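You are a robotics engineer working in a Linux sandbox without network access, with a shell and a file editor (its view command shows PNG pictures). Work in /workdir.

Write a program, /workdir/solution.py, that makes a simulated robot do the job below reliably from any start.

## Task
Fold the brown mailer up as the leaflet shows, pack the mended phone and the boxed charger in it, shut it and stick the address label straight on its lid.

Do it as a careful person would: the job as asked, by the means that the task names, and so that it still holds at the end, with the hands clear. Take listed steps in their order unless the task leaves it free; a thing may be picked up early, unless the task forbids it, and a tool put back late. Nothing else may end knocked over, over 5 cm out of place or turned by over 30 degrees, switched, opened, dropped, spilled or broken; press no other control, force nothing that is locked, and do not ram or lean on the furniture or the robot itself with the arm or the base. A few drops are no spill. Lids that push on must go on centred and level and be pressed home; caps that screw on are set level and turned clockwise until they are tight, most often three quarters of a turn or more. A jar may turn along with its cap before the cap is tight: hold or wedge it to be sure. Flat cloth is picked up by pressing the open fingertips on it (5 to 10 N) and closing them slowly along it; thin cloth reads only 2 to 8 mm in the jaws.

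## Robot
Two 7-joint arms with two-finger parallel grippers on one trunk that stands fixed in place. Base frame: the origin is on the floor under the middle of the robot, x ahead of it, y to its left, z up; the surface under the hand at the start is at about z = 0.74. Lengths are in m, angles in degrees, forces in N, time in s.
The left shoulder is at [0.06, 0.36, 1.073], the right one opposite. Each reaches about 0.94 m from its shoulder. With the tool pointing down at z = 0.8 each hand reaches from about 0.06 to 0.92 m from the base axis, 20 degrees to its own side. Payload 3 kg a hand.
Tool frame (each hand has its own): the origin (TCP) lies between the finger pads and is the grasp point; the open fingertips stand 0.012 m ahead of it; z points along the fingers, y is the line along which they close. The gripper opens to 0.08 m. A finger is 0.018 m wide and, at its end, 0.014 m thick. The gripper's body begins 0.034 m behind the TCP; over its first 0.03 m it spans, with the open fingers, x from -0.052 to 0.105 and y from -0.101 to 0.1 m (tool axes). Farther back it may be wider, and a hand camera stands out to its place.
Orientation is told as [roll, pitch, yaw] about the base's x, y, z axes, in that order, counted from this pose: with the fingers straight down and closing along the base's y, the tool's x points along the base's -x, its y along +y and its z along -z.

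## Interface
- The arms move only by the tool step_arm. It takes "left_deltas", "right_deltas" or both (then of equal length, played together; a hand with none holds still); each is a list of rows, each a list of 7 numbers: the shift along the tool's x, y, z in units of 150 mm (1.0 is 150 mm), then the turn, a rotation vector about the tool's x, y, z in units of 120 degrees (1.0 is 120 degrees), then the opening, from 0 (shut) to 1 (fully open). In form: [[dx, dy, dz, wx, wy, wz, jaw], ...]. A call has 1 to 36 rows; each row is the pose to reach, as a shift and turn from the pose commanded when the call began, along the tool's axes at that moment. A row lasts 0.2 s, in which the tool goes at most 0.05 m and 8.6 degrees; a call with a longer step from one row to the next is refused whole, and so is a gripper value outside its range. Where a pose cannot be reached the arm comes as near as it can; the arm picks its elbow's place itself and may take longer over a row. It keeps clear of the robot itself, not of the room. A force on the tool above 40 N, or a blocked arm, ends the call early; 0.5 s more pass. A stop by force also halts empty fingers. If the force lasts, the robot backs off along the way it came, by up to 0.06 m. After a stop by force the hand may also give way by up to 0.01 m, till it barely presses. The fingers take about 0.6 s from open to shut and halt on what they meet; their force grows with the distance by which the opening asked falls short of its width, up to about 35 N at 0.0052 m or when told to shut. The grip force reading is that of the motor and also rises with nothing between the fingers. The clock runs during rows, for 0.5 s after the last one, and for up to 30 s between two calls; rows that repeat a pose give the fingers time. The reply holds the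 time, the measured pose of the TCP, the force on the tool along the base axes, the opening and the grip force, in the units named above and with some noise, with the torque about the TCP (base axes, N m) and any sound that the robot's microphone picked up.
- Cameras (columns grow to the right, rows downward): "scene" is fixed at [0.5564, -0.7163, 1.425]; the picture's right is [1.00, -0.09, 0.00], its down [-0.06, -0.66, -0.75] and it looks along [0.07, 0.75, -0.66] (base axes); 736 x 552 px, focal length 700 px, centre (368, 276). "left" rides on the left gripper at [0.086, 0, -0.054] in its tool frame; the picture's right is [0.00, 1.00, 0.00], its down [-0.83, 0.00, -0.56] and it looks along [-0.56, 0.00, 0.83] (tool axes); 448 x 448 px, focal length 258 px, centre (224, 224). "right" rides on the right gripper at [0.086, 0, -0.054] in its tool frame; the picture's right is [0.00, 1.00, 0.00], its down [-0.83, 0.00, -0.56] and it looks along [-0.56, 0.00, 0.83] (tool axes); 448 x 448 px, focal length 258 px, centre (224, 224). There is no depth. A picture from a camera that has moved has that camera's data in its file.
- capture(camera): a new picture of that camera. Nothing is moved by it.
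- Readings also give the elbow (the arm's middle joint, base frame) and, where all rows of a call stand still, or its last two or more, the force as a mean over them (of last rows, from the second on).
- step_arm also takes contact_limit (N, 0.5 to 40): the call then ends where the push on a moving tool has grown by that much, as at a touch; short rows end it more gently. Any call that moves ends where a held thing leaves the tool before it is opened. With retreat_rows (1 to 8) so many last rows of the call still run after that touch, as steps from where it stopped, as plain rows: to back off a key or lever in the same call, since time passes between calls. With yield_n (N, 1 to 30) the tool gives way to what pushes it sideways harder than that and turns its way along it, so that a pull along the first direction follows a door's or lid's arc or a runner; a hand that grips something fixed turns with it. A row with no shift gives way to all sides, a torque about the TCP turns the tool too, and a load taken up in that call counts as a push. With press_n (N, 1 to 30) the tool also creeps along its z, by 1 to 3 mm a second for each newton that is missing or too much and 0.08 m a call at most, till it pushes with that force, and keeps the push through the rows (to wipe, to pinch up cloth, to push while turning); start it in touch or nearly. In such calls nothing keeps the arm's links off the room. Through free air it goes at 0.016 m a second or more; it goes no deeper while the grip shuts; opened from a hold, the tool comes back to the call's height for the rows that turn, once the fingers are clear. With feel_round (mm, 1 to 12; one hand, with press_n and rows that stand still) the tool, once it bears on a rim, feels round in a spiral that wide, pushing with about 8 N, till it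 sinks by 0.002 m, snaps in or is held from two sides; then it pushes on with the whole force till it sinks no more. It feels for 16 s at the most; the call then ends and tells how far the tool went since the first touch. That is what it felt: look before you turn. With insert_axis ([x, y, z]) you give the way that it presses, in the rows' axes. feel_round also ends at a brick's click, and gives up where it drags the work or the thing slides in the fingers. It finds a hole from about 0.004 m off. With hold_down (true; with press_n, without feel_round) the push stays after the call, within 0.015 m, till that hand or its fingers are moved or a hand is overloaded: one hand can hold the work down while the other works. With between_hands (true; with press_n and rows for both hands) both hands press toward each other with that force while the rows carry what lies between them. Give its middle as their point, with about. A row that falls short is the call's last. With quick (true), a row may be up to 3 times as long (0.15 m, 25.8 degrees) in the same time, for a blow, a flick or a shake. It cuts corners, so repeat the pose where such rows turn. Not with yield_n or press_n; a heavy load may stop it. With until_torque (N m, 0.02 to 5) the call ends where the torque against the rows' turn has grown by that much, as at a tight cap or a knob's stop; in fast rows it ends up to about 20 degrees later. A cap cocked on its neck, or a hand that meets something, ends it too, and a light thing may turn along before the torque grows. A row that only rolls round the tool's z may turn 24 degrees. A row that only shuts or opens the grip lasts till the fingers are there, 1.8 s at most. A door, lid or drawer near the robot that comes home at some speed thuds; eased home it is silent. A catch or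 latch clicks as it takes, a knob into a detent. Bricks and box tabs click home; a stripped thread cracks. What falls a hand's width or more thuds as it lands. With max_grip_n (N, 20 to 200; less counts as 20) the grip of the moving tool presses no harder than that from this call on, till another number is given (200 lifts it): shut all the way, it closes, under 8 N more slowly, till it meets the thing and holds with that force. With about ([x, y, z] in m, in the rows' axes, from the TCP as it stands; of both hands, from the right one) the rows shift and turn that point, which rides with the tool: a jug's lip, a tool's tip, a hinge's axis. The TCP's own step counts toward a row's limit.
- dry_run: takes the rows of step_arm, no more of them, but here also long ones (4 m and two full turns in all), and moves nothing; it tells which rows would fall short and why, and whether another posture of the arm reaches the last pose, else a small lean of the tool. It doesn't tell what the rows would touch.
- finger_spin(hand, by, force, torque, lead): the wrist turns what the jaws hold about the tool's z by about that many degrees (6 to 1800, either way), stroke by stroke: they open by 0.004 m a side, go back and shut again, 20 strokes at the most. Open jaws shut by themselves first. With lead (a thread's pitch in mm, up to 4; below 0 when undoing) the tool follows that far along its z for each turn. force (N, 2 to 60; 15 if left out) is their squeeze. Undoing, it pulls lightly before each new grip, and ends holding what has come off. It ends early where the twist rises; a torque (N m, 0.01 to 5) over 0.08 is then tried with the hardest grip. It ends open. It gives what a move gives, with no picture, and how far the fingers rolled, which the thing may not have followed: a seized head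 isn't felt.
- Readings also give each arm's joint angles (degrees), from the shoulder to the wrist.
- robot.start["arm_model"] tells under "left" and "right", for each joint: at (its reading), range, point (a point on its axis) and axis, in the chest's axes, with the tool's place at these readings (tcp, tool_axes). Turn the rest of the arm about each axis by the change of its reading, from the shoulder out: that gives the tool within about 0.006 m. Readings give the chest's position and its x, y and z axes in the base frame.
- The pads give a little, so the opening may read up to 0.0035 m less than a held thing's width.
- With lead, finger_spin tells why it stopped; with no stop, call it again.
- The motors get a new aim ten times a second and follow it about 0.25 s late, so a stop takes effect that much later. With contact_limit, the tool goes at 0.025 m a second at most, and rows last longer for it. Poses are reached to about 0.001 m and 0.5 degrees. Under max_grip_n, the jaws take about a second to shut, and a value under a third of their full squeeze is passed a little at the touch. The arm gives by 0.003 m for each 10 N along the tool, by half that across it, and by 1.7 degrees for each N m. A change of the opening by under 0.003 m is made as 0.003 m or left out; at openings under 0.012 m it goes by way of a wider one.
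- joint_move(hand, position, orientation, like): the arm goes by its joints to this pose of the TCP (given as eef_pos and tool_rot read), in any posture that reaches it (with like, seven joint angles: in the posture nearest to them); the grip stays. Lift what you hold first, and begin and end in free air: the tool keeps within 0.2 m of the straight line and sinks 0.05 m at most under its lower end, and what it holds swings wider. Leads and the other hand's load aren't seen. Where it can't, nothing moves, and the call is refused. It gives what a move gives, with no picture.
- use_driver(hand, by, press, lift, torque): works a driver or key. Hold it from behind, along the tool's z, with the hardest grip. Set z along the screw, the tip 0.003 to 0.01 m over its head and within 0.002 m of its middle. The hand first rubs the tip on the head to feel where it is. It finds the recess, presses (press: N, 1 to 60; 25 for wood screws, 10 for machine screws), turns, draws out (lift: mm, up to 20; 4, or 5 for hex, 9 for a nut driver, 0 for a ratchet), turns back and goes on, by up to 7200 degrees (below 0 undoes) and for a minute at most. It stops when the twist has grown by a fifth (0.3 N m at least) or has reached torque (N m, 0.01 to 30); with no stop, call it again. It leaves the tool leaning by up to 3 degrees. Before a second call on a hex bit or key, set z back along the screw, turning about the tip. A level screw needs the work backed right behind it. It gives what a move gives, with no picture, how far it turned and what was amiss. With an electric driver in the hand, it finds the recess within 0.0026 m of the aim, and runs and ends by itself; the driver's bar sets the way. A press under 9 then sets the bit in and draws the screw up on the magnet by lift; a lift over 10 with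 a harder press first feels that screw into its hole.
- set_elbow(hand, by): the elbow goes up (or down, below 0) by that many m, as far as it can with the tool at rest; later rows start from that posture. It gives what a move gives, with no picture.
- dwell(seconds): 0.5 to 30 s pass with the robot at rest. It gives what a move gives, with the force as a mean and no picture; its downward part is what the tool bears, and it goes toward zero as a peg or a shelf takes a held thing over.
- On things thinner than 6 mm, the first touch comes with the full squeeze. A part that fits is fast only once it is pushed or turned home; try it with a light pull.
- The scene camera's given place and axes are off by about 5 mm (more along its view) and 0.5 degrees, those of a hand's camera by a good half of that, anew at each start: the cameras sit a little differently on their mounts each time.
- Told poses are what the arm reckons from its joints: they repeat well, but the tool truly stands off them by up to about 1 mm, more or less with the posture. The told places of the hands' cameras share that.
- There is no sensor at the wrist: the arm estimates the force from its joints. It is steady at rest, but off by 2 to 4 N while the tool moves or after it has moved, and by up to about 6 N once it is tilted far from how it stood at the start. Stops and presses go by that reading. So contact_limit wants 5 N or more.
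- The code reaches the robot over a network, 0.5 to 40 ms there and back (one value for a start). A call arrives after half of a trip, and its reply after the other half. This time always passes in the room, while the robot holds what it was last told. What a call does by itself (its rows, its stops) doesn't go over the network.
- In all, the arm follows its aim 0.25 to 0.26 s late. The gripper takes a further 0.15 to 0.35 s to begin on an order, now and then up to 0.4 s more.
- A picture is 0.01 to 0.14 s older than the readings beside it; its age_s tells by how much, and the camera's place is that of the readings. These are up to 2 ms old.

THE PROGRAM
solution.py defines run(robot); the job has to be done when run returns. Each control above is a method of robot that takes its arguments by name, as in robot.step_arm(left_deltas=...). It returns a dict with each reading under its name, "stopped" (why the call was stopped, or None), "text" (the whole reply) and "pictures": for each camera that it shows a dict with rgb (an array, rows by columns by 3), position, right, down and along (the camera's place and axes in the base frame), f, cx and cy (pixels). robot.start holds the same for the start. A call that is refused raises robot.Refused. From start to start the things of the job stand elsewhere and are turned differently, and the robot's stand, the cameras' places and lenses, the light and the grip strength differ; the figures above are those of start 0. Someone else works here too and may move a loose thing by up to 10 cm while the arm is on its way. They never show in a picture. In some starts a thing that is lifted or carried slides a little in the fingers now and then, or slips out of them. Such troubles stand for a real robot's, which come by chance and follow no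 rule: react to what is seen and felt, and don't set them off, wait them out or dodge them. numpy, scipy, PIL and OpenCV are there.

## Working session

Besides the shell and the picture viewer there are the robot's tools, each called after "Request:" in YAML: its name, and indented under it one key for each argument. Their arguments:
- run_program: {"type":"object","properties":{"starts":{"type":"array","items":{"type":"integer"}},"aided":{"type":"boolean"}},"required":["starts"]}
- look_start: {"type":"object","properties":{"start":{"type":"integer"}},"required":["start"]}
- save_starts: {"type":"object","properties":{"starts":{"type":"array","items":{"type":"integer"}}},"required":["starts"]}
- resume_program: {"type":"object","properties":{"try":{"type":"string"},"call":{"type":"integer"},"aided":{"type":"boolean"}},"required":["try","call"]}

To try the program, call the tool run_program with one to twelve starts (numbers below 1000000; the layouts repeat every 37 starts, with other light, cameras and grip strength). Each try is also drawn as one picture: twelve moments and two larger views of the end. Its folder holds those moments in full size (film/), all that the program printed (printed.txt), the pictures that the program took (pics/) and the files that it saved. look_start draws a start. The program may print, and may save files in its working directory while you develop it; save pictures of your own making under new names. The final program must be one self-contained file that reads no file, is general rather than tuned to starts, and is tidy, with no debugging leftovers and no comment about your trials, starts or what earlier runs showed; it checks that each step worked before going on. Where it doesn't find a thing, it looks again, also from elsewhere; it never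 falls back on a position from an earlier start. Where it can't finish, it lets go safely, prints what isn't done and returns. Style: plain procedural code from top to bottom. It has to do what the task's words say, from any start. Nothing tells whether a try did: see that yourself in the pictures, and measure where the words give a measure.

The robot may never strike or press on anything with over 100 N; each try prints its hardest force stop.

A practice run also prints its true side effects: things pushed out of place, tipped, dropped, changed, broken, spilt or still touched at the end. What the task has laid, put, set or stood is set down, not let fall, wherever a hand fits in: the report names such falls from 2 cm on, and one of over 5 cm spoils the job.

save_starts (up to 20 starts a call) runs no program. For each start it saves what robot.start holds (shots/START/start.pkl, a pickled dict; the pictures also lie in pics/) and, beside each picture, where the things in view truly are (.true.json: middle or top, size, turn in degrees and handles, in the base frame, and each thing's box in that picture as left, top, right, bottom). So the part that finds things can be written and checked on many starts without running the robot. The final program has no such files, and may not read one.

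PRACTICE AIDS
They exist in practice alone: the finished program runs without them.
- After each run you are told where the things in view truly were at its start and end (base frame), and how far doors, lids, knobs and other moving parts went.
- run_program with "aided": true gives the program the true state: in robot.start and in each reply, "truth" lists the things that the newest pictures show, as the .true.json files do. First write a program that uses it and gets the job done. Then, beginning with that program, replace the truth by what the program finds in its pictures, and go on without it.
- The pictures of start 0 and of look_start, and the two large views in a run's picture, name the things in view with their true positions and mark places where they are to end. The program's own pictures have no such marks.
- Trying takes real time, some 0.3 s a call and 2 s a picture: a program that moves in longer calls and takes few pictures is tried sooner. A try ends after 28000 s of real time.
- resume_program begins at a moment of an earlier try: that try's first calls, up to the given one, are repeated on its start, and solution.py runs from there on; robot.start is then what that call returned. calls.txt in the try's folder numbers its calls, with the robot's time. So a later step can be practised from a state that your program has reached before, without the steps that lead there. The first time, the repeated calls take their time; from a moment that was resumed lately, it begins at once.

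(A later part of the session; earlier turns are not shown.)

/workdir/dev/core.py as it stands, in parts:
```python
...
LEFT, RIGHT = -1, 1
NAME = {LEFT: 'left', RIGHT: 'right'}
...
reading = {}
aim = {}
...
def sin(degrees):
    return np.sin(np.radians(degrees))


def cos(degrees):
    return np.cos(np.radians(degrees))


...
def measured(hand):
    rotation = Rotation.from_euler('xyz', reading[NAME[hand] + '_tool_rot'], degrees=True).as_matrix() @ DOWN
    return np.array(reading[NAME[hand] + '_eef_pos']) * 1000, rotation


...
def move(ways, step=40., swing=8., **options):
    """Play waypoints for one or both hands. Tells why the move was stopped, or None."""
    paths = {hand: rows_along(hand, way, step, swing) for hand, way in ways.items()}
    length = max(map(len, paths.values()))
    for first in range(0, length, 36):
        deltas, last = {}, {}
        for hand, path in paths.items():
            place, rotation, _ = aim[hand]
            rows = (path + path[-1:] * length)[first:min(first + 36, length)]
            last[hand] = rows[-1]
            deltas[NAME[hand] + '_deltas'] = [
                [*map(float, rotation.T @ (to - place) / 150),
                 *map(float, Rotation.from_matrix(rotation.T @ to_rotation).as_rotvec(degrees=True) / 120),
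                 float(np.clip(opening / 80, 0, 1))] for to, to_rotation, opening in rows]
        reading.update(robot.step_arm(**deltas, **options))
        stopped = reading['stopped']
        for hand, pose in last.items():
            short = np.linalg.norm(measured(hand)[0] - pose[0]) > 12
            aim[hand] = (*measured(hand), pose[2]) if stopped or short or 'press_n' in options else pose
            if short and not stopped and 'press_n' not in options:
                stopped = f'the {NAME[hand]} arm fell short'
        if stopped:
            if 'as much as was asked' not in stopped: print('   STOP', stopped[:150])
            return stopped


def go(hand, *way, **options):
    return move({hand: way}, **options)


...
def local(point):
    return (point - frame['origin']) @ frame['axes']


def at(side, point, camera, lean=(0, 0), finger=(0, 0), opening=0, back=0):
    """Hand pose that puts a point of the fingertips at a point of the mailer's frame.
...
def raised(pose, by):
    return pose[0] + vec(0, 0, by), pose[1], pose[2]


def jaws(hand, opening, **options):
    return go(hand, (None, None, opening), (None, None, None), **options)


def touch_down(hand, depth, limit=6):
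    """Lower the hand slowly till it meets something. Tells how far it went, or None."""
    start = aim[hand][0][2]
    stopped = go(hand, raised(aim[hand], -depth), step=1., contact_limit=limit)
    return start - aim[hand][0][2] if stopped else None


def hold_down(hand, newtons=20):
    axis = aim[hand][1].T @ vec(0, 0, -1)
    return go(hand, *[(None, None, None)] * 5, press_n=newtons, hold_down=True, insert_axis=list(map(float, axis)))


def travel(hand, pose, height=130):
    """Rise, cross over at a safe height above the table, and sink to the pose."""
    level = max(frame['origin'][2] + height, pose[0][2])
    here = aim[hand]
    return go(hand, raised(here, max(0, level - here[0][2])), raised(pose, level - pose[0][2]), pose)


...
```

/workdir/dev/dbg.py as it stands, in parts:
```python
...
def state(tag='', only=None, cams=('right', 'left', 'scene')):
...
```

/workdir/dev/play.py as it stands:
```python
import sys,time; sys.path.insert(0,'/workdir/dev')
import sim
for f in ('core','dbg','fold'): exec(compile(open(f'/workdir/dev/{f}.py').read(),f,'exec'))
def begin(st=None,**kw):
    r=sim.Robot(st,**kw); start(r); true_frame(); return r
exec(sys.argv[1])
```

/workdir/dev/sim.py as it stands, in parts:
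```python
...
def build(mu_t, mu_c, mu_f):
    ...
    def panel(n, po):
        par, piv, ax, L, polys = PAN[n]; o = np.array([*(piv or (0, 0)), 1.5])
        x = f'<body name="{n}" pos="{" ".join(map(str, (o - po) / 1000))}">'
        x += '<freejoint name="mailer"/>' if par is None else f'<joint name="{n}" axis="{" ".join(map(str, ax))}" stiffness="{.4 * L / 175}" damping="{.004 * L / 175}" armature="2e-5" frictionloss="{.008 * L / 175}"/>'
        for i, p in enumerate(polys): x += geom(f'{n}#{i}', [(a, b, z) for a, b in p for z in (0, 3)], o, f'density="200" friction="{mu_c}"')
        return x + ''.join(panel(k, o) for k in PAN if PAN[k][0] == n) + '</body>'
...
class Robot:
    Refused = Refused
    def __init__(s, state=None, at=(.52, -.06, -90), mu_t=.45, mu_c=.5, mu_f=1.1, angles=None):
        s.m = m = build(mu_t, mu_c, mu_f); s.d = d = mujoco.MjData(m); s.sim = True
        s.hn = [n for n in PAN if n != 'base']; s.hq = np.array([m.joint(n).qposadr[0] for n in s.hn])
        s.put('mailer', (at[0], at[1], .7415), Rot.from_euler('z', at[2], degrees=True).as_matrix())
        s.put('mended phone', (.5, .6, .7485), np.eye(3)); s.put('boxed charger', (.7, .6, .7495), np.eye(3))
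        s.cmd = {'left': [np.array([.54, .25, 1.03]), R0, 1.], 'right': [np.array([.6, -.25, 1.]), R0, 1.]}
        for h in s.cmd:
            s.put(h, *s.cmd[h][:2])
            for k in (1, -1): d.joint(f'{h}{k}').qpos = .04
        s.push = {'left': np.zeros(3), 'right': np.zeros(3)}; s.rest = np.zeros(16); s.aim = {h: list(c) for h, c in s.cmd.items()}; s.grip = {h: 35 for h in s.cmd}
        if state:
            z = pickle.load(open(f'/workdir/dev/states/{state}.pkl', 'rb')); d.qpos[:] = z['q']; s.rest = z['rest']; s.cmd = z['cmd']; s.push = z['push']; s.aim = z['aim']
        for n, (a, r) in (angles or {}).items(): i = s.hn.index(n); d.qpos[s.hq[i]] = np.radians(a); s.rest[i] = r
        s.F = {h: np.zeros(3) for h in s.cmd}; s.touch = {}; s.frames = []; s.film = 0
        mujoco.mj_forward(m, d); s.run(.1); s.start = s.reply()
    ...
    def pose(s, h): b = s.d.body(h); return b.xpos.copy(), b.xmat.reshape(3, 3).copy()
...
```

Request:
run_program:
  starts: [2]
  aided: true

```text
start 2: the program ran to its end; ended at 144 s after 155 calls; force stops 3, the hardest at 40 N; side effects: parcel front is still touched; parcel right side is still touched; picture: runs/021_start2/film.png
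truly, at the start (base frame, m): brown mailer middle [0.515, -0.114, 0.741], turned -87.0 degrees; mended phone middle [0.464, 0.164, 0.748], turned -140.0 degrees; brown mailer inside top [0.519, -0.114, 0.743], turned -87.0 degrees; boxed charger middle [0.675, 0.098, 0.749], turned -34.0 degrees; address label middle [0.684, -0.37, 0.815], turned -94.0 degrees; brown mailer right inner wall middle [0.524, -0.298, 0.741], turned to -0.0 degrees (shut 90.0, open 0.0); brown mailer right wall top middle [0.522, -0.266, 0.741], turned to -0.0 degrees (shut 90.0, open 0.0); brown mailer right outer wall middle [0.521, -0.234, 0.741], turned to -0.0 degrees (shut 90.0, open 0.0); label feeder middle [0.729, -0.374, 0.777], turned -94.0 degrees; brown mailer right back ear middle [0.599, -0.22, 0.741], turned to 0.0 degrees (shut 90.0, open 0.0); keypad middle [0.615, 0.37, 0.756], turned -90.0 degrees; brown mailer right front ear middle [0.441, -0.228, 0.741], turned to -0.0 degrees (shut 90.0, open 0.0); brown mailer right lid wing middle [0.68, -0.207, 0.741], turned to 0.0 degrees (shut 90.0, open 0.0); brown mailer left lid wing middle [0.67, -0.006, 0.741], turned to 0.0 degrees (shut 90.0, open 0.0); brown mailer left inner wall middle [0.507, 0.07, 0.741], turned to -0.0 degrees (shut 90.0, open 0.0); brown mailer left back ear middle [0.589, -0.001, 0.741], turned to 0.0 degrees (shut 90.0, open 0.0)
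truly, at the end (base frame, m): brown mailer middle [0.451, -0.134, 0.743], turned -89.0 degrees; mended phone middle [0.464, 0.164, 0.748], turned -140.0 degrees; brown mailer inside top [0.455, -0.134, 0.744], turned -89.0 degrees; boxed charger middle [0.675, 0.098, 0.749], turned -34.0 degrees; address label middle [0.684, -0.37, 0.815], turned -94.0 degrees; brown mailer right outer wall middle [0.453, -0.254, 0.741], turned to 0.9 degrees (shut 90.0, open 0.0); brown mailer left front ear middle [0.415, -0.049, 0.775], turned to 92.8 degrees (shut 90.0, open 0.0); brown mailer right wall top middle [0.453, -0.286, 0.741], turned to 0.8 degrees (shut 90.0, open 0.0); brown mailer right front ear middle [0.419, -0.22, 0.772], turned to 96.1 degrees (shut 90.0, open 0.0); brown mailer right inner wall middle [0.454, -0.318, 0.742], turned to 0.2 degrees (shut 90.0, open 0.0); brown mailer front wall middle [0.395, -0.135, 0.771], turned to 81.2 degrees (shut 90.0, open 0.0); brown mailer left outer wall middle [0.448, -0.014, 0.745], turned to -0.1 degrees (shut 90.0, open 0.0); brown mailer right back ear middle [0.531, -0.221, 0.764], turned to 88.1 degrees (shut 90.0, open 0.0); brown mailer left wall top middle [0.448, 0.018, 0.745], turned to 0.8 degrees (shut 90.0, open 0.0); brown mailer left back ear middle [0.528, -0.045, 0.767], turned to 88.2 degrees (shut 90.0, open 0.0); brown mailer back wall middle [0.531, -0.132, 0.743], turned to -0.0 degrees (shut 90.0, open 0.0)
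truly, parts that move: brown mailer right inner wall turns from 90 (shut) to 0 (open) degrees: -0 at the start, -0 to 0.2 on the way, 0.2 at the end; brown mailer right wall top turns from 90 (shut) to 0 (open) degrees: -0 at the start, -0 to 0.8 on the way, 0.8 at the end; brown mailer right outer wall turns from 90 (shut) to 0 (open) degrees: -0 at the start, -0.1 to 0.9 on the way, 0.9 at the end; brown mailer right back ear turns from 90 (shut) to 0 (open) degrees: 0 at the start, 0 to 172 on the way, 88.1 at the end; brown mailer right front ear turns from 90 (shut) to 0 (open) degrees: -0 at the start, -12.6 to 172 on the way, 96.1 at the end; brown mailer right lid wing turns from 90 (shut) to 0 (open) degrees: 0 at the start, 0 to 0.9 on the way, 0.9 at the end; brown mailer left lid wing turns from 90 (shut) to 0 (open) degrees: 0 at the start, 0 to 1.4 on the way, 1.4 at the end; brown mailer left inner wall turns from 90 (shut) to 0 (open) degrees: -0 at the start, -0.1 to -0 on the way, -0.1 at the end
) dyaw=0 tilt=0 | L[-5 -8 23] 
170: rbea=172 | d=(0,1,1) dyaw=0 tilt=0 | L[-4 -7 23] R[ 4 -4  8] 
rest: rbea=89 | d=(0,1,2) dyaw=0 tilt=0 | L[-3 -6 23] 
[ 449. -131.  740.]
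   STOP stopped in row 16 (left hand): the force on the tool passed its limit at 40 N (the readings are from after the stop); the commanded pose is now the me
in: rbea=88 | d=(1,1,1) dyaw=0 tilt=0 | L[-7 -5 24] R[ 0 -9  2] 
60: fwa=56 rbea=88 | d=(1,1,1) dyaw=1 tilt=0 | L[-6 -4 23] R[ 5 -9  0] 
rest: fwa=25 rbea=88 | d=(1,1,1) dyaw=1 tilt=0 | L[-6 -5 26] 
   STOP stopped in row 8 (left hand): the force on the tool passed its limit at 40 N (the readings are from after the stop); the commanded pose is now the mea
90: fwa=88 rbea=88 | d=(1,1,2) dyaw=0 tilt=0 | L[-5 -9 25] R[ 0 -7  2] 
160: fwa=145 rbea=88 rfea=-13 | d=(1,1,1) dyaw=0 tilt=0 | L[-4 -7 24] R[  2 -19  27] 
rest: fwa=75 lfea=-3 rbea=88 rfea=-3 | d=(1,1,2) dyaw=0 tilt=0 | L[-5 -8 26] 
   STOP stopped in row 10 (left hand): the force on the tool passed its limit at 40 N (the readings are from after the stop); the commanded pose is now the me
45: fwa=87 lfea=-13 rbea=88 rfea=64 | d=(0,0,1) dyaw=0 tilt=0 | L[-3 -7 21] 
115: fwa=76 lfea=-4 rfea=132 | d=(0,0,1) dyaw=0 tilt=0 | L[-4 -7 21] 
closed: fwa=80 lfea=-4 rbea=88 rfea=134 | d=(0,0,2) dyaw=0 tilt=0 | L[-3 -7 21] 
squeezed: fwa=82 lfea=-8 rbea=88 rfea=172 | d=(-0,-1,2) dyaw=-1 tilt=0 | L[-4 -6 21] R[ 2  4 -2] 
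rest: fwa=75 lfea=-4 rbea=88 rfea=96 | d=(-0,-1,1) dyaw=0 tilt=0 | L[-3 -5 20] 
   STOP the left arm fell short
in: fwa=75 lfea=-4 rbea=88 rfea=96 | d=(0,0,1) dyaw=0 tilt=0 | R[-2 -1 21] 
48: fwa=75 lbea=48 lfea=-4 rbea=88 rfea=96 | d=(0,0,1) dyaw=0 tilt=0 | L[-5 -3  4] R[-2 -1 22] 
rest: fwa=75 lbea=20 lfea=-4 rbea=88 rfea=96 | d=(0,0,1) dyaw=0 tilt=0 | R[-2 -1 21] 
90: lbea=90 lfea=-4 rbea=88 rfea=96 | d=(0,1,2) dyaw=0 tilt=0 | R[-3 -1 22] 
170: fwa=75 lbea=172 rbea=88 rfea=96 | d=(0,1,1) dyaw=0 tilt=0 | L[-4 -5  7] R[-2  0 21] 
rest: fwa=75 lbea=89 rbea=88 rfea=96 | d=(0,1,1) dyaw=0 tilt=0 | R[-2 -1 22] 
45: fwa=93 lbea=88 lfea=63 rbea=88 rfea=96 | d=(0,0,2) dyaw=0 tilt=0 | R[-3 -1 22] 
115: fwa=78 lfea=135 rbea=88 rfea=96 | d=(0,0,1) dyaw=0 tilt=0 | R[-3 -1 22] 
closed: fwa=81 lbea=88 lfea=134 rbea=88 rfea=96 | d=(0,0,2) dyaw=0 tilt=0 | R[-3 -1 22] 
squeezed: fwa=85 lbea=88 lfea=172 rbea=88 rfea=96 | d=(1,-1,2) dyaw=0 tilt=0 | R[-1 -1 20] 
   STOP the left arm fell short
rest: fwa=81 lbea=88 lfea=93 rbea=88 rfea=96 | d=(1,-1,3) dyaw=0 tilt=1 | L[ 1 -4 -2] R[-1 -2 22]
```

```bash
cd /workdir
sed -i 's|armature="2e-5" frictionloss|armature="2e-5" range="-100 172" frictionloss|; s|mu_t=.45, mu_c=.5, mu_f=1.1|mu_t=.8, mu_c=.7, mu_f=.8|' dev/sim.py
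python3 - <<'EOF'
s=open('/workdir/dev/core.py').read()
s=s.replace("""    return go(hand, raised(here, max(0, level - here[0][2])), raised(pose, level - pose[0][2]), pose)""",
"""    easing = [raised(pose, by) for by in (30, 16, 7, 2) if pose[0][2] + by < level]
    return go(hand, raised(here, max(0, level - here[0][2])), raised(pose, level - pose[0][2]), *easing, pose)""")
s=s.replace("""stopped = f'the {NAME[hand]} arm fell short'""","""stopped = f'the {NAME[hand]} arm fell short {local(measured(hand)[0])} of {local(pose[0])} ' + str(reading.get(NAME[hand] + '_joint angles')) + ' '.join(l for l in reading['text'].split('\\n') if ':' not in l[:22])""")
s=s.replace("stopped[:150]","stopped[:400] if 'short' in stopped else stopped[:75]")
open('/workdir/dev/core.py','w').write(s)
s=open('/workdir/dev/fold.py').read()
s+='''

def raise_back_wall():
    """The left fingertips ride the slanted edge of the left back ear up and over, and stay on it."""
    def on_ear(angle, press):
        out, up = 36 - .54 * press, 46 - .84 * press
        point = (87.5, 51.5 + up * cos(angle) - out * sin(angle), 1.5 + up * sin(angle) + out * cos(angle))
        return at(LEFT, point, -90, (30, 0), finger=(np.interp(angle, (50, 64), (9, 0)), -13))
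    travel(LEFT, on_ear(0, -8))
    go(LEFT, on_ear(0, 2), step=3)
    state('on')
    go(LEFT, *[on_ear(a, 2.5) for a in range(5, 46, 5)])
    state('45')
    go(LEFT, *[on_ear(a, 2.5) for a in range(50, 91, 5)])
    state('90')


def raise_back_wall_by_grip(side):
    def on_ear(angle, lean, opening):
        point = (87.5, 51.5 + 33 * cos(angle) - 38 * sin(angle), 1.5 + 33 * sin(angle) + 38 * cos(angle))
        return at(side, point, -90, (lean, -90), opening=opening, back=-12)
    travel(side, on_ear(0, -35, 30))
    jaws(side, 0)
    go(side, *[on_ear(a, a - 35, 0) for a in range(5, 56, 5)])
    state('55')
    go(side, *[on_ear(a, a - 35, 0) for a in range(50, 24, -5)])
    jaws(side, 24)
    go(side, on_ear(24, -44, 24))
    jaws(side, 0)
    state('regrip')
    go(side, *[on_ear(a, a - 68, 0) for a in range(30, 91, 5)])
    state('90')


def hold_back_ear():
    travel(LEFT, raised(at(LEFT, (87.5, 24, 56), -75, (35, 0)), 14), height=150)
    touch_down(LEFT, 24, 7)
    hold_down(LEFT, 20)


def side_point(outer, inner, along):
    """Point on the outside of the inner wall, for these angles of the outer and inner wall to the table."""
    top = (outer + inner) / 2
    x = 91 + 58 * cos(outer) + 6.6 * cos(top) + along * cos(inner) + 1.5 * sin(inner)
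    z = 1.5 + 58 * sin(outer) + 6.6 * sin(top) + along * sin(inner) - 1.5 * cos(inner)
    return x, z


def roll_side(side):
    def pusher(x, z, opening=0, edge=13):
        return at(side, (x, -22, z), -90, finger=(0, opening / 2 + edge), opening=opening)
    def on_edge(outer, inner, squeeze=0, drop=0):
        x, z = side_point(outer, inner, 56 - squeeze)
        return pusher(x, z + floor - drop)
    travel(side, pusher(222, 5))
    floor = 5 - touch_down(side, 10) + .6
    go(side, pusher(222, floor), on_edge(0, 0, 2.5), step=3)
    state('in')
    go(side, *[on_edge(a, a * 2.3, 2.5) for a in range(3, 34, 3)])
    state('33')
    go(side, *[on_edge(a, a * 2.3, -(33 - a) / 3) for a in range(30, 5, -6)], pusher(224, 14))
    state('rest')
    go(side, pusher(222, 8), *[on_edge(a, a * 2.3, 1, 10) for a in range(12, 40, 3)])
    state('39')
    x, z = side_point(39, 90, 46)
    go(side, *[pusher(x, z, o) for o in range(10, 81, 10)], pusher(x, z, 80))
    go(side, *[pusher(*side_point(o, i, 47), 80) for o, i in np.linspace((42, 95), (86, 180), 12)])
    state('180')
    go(side, *[pusher(*side_point(87, i, 34), 80, 0) for i in (185, 195, 205)])
    state('205')
    def clamp(inner):
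        x, z = side_point(90, inner, 34)
        return pusher(x, z, 93 - x, 0)
    go(side, *[pusher(*side_point(88, 205, 34), o, 0) for o in (72, 64, 56, 48, 42, 42)])
    state('clamp')
    go(side, *[clamp(i) for i in range(210, 251, 5)])
    state('250')
    go(side, *[clamp(i) for i in range(255, 271, 5)])
    jaws(side, 6)
    state('270')
    go(side, (None, None, 30), (None, None, 30))
    go(side, raised(aim[side], 60))
    state('rest')
'''
open('/workdir/dev/fold.py','w').write(s)
EOF
cat >> dev/play.py <<'EOF'
EOF
sed -i 's|^exec(sys.argv\[1\])|EARS={"front wall":(76,76),**{f"{a} {b} ear":(90,90 if b=="back" else 95) for a in("left","right") for b in("front","back")}}\nexec(sys.argv[1])|' dev/play.py
python3 dev/play.py "
r=begin(angles=EARS); r.view.update(az=-160,el=20)
stand_clear(LEFT); pin_side(RIGHT); raise_back_wall(); r.save('back1'); F=r.frames
r=begin(angles=EARS); r.view.update(az=-20,el=20); r.frames=F
stand_clear(RIGHT); pin_side(LEFT); raise_back_wall_by_grip(RIGHT); hold_back_ear(); state('held'); jaws(RIGHT,30); stand_clear(RIGHT); r.view.update(az=-140);state('alone'); r.save('back2')
r.view.update(az=-80,el=10); roll_side(RIGHT); r.save('right')
r.sheet(most=20,cols=5)"
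```

```text
on: fwa=76 lbea=90 lfea=95 rbea=90 rfea=95 | d=(0,-0,1) dyaw=0 tilt=0 | L[0 6 4] R[ 0  0 22] | L.pad+/lbea=7 R.pad+/rowa=11 R.pad-/rowa=11
45: bwa=43 fwa=76 lbea=90 lfea=95 rbea=90 rfea=95 | d=(0,-0,1) dyaw=0 tilt=0 | L[0 4 6] R[ 0  0 22] | L.pad+/lbea=10 R.pad+/rowa=11 R.pad-/rowa=11
90: bwa=83 fwa=76 lbea=88 lfea=95 llwi=-3 li=-8 rbea=90 rfea=95 rlwi=-43 | d=(0,-0,1) dyaw=0 tilt=0 | L[ 0 -4 26] R[ 0 -1 22] | L.pad+/lbea=25 R.body/rlwi=3 R.pad+/rowa=14 R.pad-/rowa=11
55: bwa=53 fwa=76 lbea=90 lfea=95 llwi=-5 li=-3 rbea=90 rfea=95 | d=(0,-1,2) dyaw=-0 tilt=0 | L[ 1  0 22] R[2 5 2] | L.body/llwi=1 L.pad+/lowa=13 L.pad-/lowa=12 R.camera/fwa=19 R.pad+/rbea=39 R.pad-/rbea=36
regrip: bwa=19 fwa=76 lbea=90 lfea=95 rbea=90 rfea=95 | d=(0,-0,2) dyaw=-0 tilt=0 | L[ 0  0 22] | L.pad+/lowa=11 L.pad-/lowa=12 R.camera/fwa=7 R.pad+/rbea=35 R.pad-/rbea=37
90: bwa=83 fwa=76 lbea=90 lfea=95 llwi=-42 li=-7 rbea=90 rfea=95 | d=(0,-1,1) dyaw=-0 tilt=0 | L[ 0 -1 22] R[1 4 7] | L.body/llwi=4 L.pad+/lowa=11 L.pad-/lowa=14 R.pad+/rbea=35 R.pad-/rbea=37
held: bwa=81 fwa=76 lbea=97 lfea=95 llwi=-18 rbea=86 rfea=95 | d=(-4,4,1) dyaw=-4 tilt=0 | L[ 0 -3 12] R[-2 -1  3] | L.body/llwi=5 L.pad+/lbea=13 R.pad+/rbea=38 R.pad-/rbea=39
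alone: bwa=35 fwa=76 lbea=90 lfea=95 llwi=-18 rbea=90 rfea=95 | d=(0,9,9) dyaw=-6 tilt=9 |  | L.pad+/lbea=9 L.pad-/lbea=5 R.pad+/rbea=16 R.pad-/rbea=13
in: bwa=35 fwa=76 lbea=90 lfea=95 llwi=-18 rbea=90 rfea=95 | d=(-2,10,9) dyaw=-6 tilt=9 |  | R.pad+/table=3 R.pad-/table=3
33: bwa=35 fwa=77 lbea=90 lfea=104 llwi=-18 lowa=6 rbea=90 rfea=95 riwa=10 rowa=17 rwto=10 | d=(-36,-0,28) dyaw=-10 tilt=21 |  | R.pad+/riwa=1
rest: bwa=35 fwa=76 lbea=90 lfea=95 llwi=-18 rbea=90 rfea=95 | d=(-31,5,18) dyaw=-7 tilt=19 |  | 
39: bwa=35 fwa=76 lbea=90 lfea=95 llwi=-18 rbea=90 rfea=95 | d=(-31,5,18) dyaw=-7 tilt=19 |  | 
180: bwa=35 fwa=78 lbea=90 lfea=95 llwi=-18 rbea=90 rfea=100 | d=(-37,6,14) dyaw=-9 tilt=13 |  | R.pad+/rfea=1
205: bwa=35 fwa=76 lbea=90 lfea=95 llwi=-18 rbea=90 rfea=95 | d=(-38,5,1) dyaw=-9 tilt=0 |  | 
clamp: bwa=35 fwa=76 lbea=90 lfea=95 llwi=-18 rbea=90 rfea=96 | d=(-38,5,1) dyaw=-9 tilt=0 |  | 
250: bwa=35 fwa=76 lbea=90 lfea=95 llwi=-18 rbea=90 rfea=95 | d=(-38,5,2) dyaw=-9 tilt=0 |  | 
270: bwa=35 fwa=76 lbea=90 lfea=95 llwi=-18 rbea=90 rfea=95 | d=(-38,5,2) dyaw=-9 tilt=0 |  | 
rest: bwa=35 fwa=76 lbea=90 lfea=95 llwi=-18 rbea=90 rfea=95 | d=(-38,5,2) dyaw=-9 tilt=0 |  | 
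```

View /workdir/view/a.png

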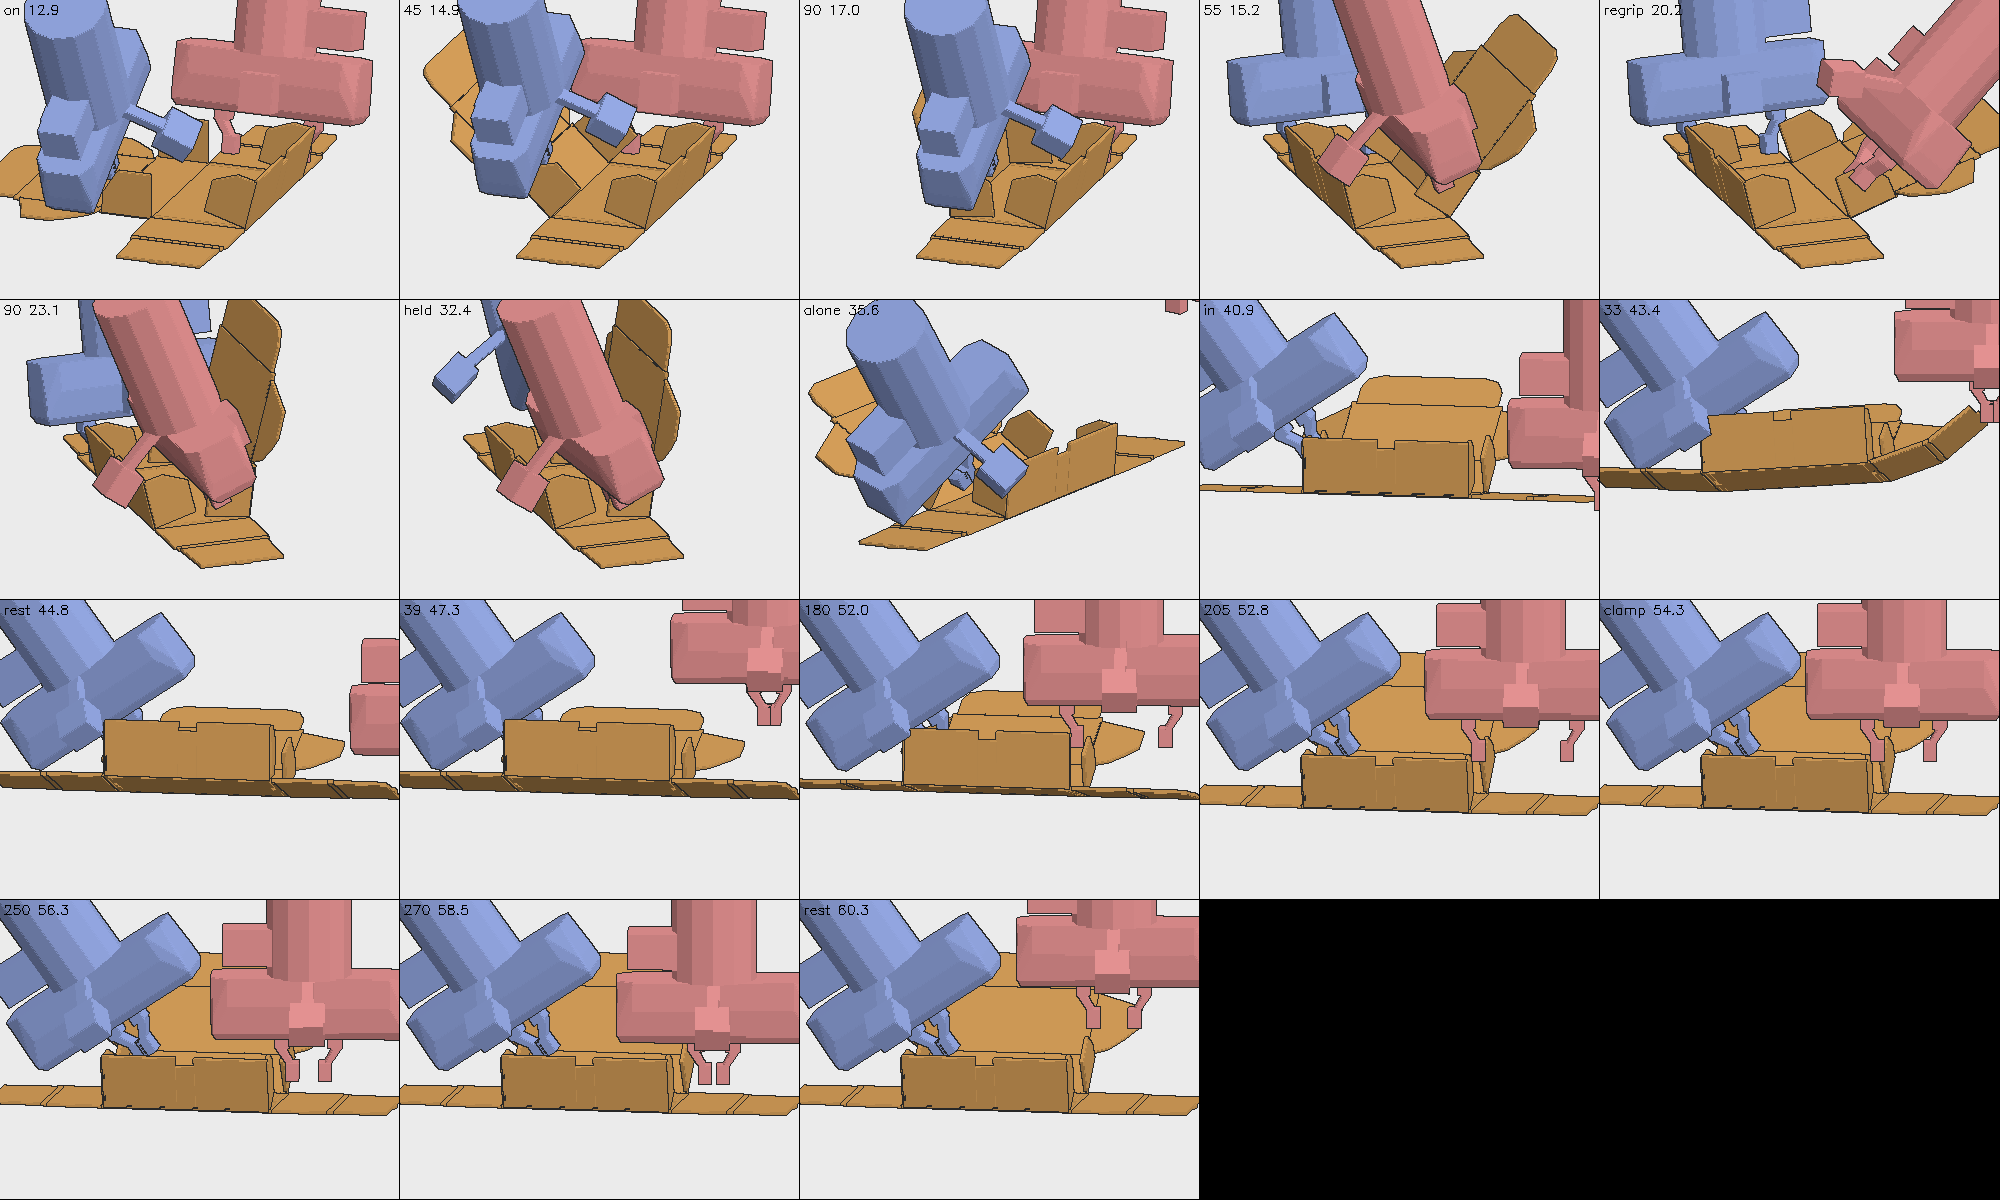

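```bash
cd /workdir; ls; ls dev; cat mk.sh; cat dev/core.py
```

```text
__pycache__
dev
mk.sh
mont.py
pics
runs
shots
solution.py
start0
view
core.py
dbg.py
e1.py
e2.py
e3.py
e4.py
e5.py
e6.py
fold.py
lib0.py
maps.py
play.py
sim.py
states
t0.py
tools.py
#!/bin/bash
# mk.sh 'body of run()' : builds a practice solution.py
cd /workdir; { cat dev/core.py dev/dbg.py dev/fold.py; echo; echo 'def run(the_robot):'; echo '    start(the_robot)'; echo "$1" | sed 's/^/    /'; } > solution.py; python3 -m py_compile solution.py
import numpy as np
import cv2
from scipy.spatial.transform import Rotation

LEFT, RIGHT = -1, 1
NAME = {LEFT: 'left', RIGHT: 'right'}
DOWN = np.diag([-1., 1., -1.])

robot = None
reading = {}
aim = {}
frame = {}


class Trouble(Exception):
    """A step did not work."""


def vec(*values):
    return np.array(values, float)


def sin(degrees):
    return np.sin(np.radians(degrees))


def cos(degrees):
    return np.cos(np.radians(degrees))


def turn(axis, degrees):
    return Rotation.from_rotvec(np.asarray(axis, float) * np.radians(degrees)).as_matrix()


def spin(degrees):
    return turn((0, 0, 1), degrees)


def measured(hand):
    rotation = Rotation.from_euler('xyz', reading[NAME[hand] + '_tool_rot'], degrees=True).as_matrix() @ DOWN
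    return np.array(reading[NAME[hand] + '_eef_pos']) * 1000, rotation


def gap(hand):
    return reading[NAME[hand] + '_finger_gap'] * 1000


def force(hand):
    return np.array(reading[NAME[hand] + '_wrist_force'])


def rows_along(hand, way, step, swing):
    """Poses from the present aim through the waypoints (place, rotation, opening; None keeps one)."""
    place, rotation, opening = aim[hand]
    rows = []
    for point in way:
        to, to_rotation, opening = [old if new is None else new for old, new in zip((place, rotation, opening), point)]
        axis = Rotation.from_matrix(rotation.T @ to_rotation).as_rotvec()
        count = max(1, int(np.ceil(max(np.linalg.norm(to - place) / step, np.degrees(np.linalg.norm(axis)) / swing) - 1e-6)))
        for share in np.arange(1, count + 1) / count:
            rows.append((place + share * (to - place), rotation @ Rotation.from_rotvec(axis * share).as_matrix(), opening))
        place, rotation = to, to_rotation
    return rows


def move(ways, step=40., swing=8., **options):
    """Play waypoints for one or both hands. Tells why the move was stopped, or None."""
    paths = {hand: rows_along(hand, way, step, swing) for hand, way in ways.items()}
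    length = max(map(len, paths.values()))
    for first in range(0, length, 36):
        deltas, last = {}, {}
        for hand, path in paths.items():
            place, rotation, _ = aim[hand]
            rows = (path + path[-1:] * length)[first:min(first + 36, length)]
            last[hand] = rows[-1]
            deltas[NAME[hand] + '_deltas'] = [
                [*map(float, rotation.T @ (to - place) / 150),
                 *map(float, Rotation.from_matrix(rotation.T @ to_rotation).as_rotvec(degrees=True) / 120),
                 float(np.clip(opening / 80, 0, 1))] for to, to_rotation, opening in rows]
        reading.update(robot.step_arm(**deltas, **options))
        stopped = reading['stopped']
        for hand, pose in last.items():
            short = np.linalg.norm(measured(hand)[0] - pose[0]) > 12
            aim[hand] = (*measured(hand), pose[2]) if stopped or short or 'press_n' in options else pose
            if short and not stopped and 'press_n' not in options:
                stopped = f'the {NAME[hand]} arm fell short {local(measured(hand)[0])} of {local(pose[0])} ' + str(reading.get(NAME[hand] + '_joint angles')) + ' '.join(l for l in reading['text'].split('\n') if ':' not in l[:22])
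        if stopped:
            if 'as much as was asked' not in stopped: print('   STOP', stopped[:400] if 'short' in stopped else stopped[:75])
            return stopped


def go(hand, *way, **options):
    return move({hand: way}, **options)


def world(point):
    return frame['origin'] + frame['axes'] @ np.asarray(point, float)


def local(point):
    return (point - frame['origin']) @ frame['axes']


def at(side, point, camera, lean=(0, 0), finger=(0, 0), opening=0, back=0):
    """Hand pose that puts a point of the fingertips at a point of the mailer's frame.

    All is told for the right side and mirrored for the left. camera: bearing of the hand's camera;
    lean: how far the wrist leans from upright, and its bearing; finger: the tip's point (tool x, y).
    """
    mirror = np.diag([side, 1., 1.])
    rotation = turn((-sin(lean[1]), cos(lean[1]), 0), lean[0]) @ spin(camera - 180) @ DOWN
    place = vec(*point) - rotation @ vec(*finger, 12 + back)
    return world(mirror @ place), frame['axes'] @ mirror @ rotation @ np.diag([1., side, 1.]), opening


def raised(pose, by):
    return pose[0] + vec(0, 0, by), pose[1], pose[2]


def jaws(hand, opening, **options):
    return go(hand, (None, None, opening), (None, None, None), **options)


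def touch_down(hand, depth, limit=6):
    """Lower the hand slowly till it meets something. Tells how far it went, or None."""
    start = aim[hand][0][2]
    stopped = go(hand, raised(aim[hand], -depth), step=1., contact_limit=limit)
    return start - aim[hand][0][2] if stopped else None


def hold_down(hand, newtons=20):
    axis = aim[hand][1].T @ vec(0, 0, -1)
    return go(hand, *[(None, None, None)] * 5, press_n=newtons, hold_down=True, insert_axis=list(map(float, axis)))


def travel(hand, pose, height=130):
    """Rise, cross over at a safe height above the table, and sink to the pose."""
    level = max(frame['origin'][2] + height, pose[0][2])
    here = aim[hand]
    easing = [raised(pose, by) for by in (30, 16, 7, 2) if pose[0][2] + by < level]
    return go(hand, raised(here, max(0, level - here[0][2])), raised(pose, level - pose[0][2]), *easing, pose)


def start(the_robot):
    global robot
    robot = the_robot
    reading.update(robot.start)
    if 'left_eef_pos' not in reading or 'capture' in reading.get('text', '')[:40]:
        reading.update(robot.dwell(seconds=.5))
    for hand in NAME:
        aim[hand] = (*measured(hand), min(80, gap(hand)))
```

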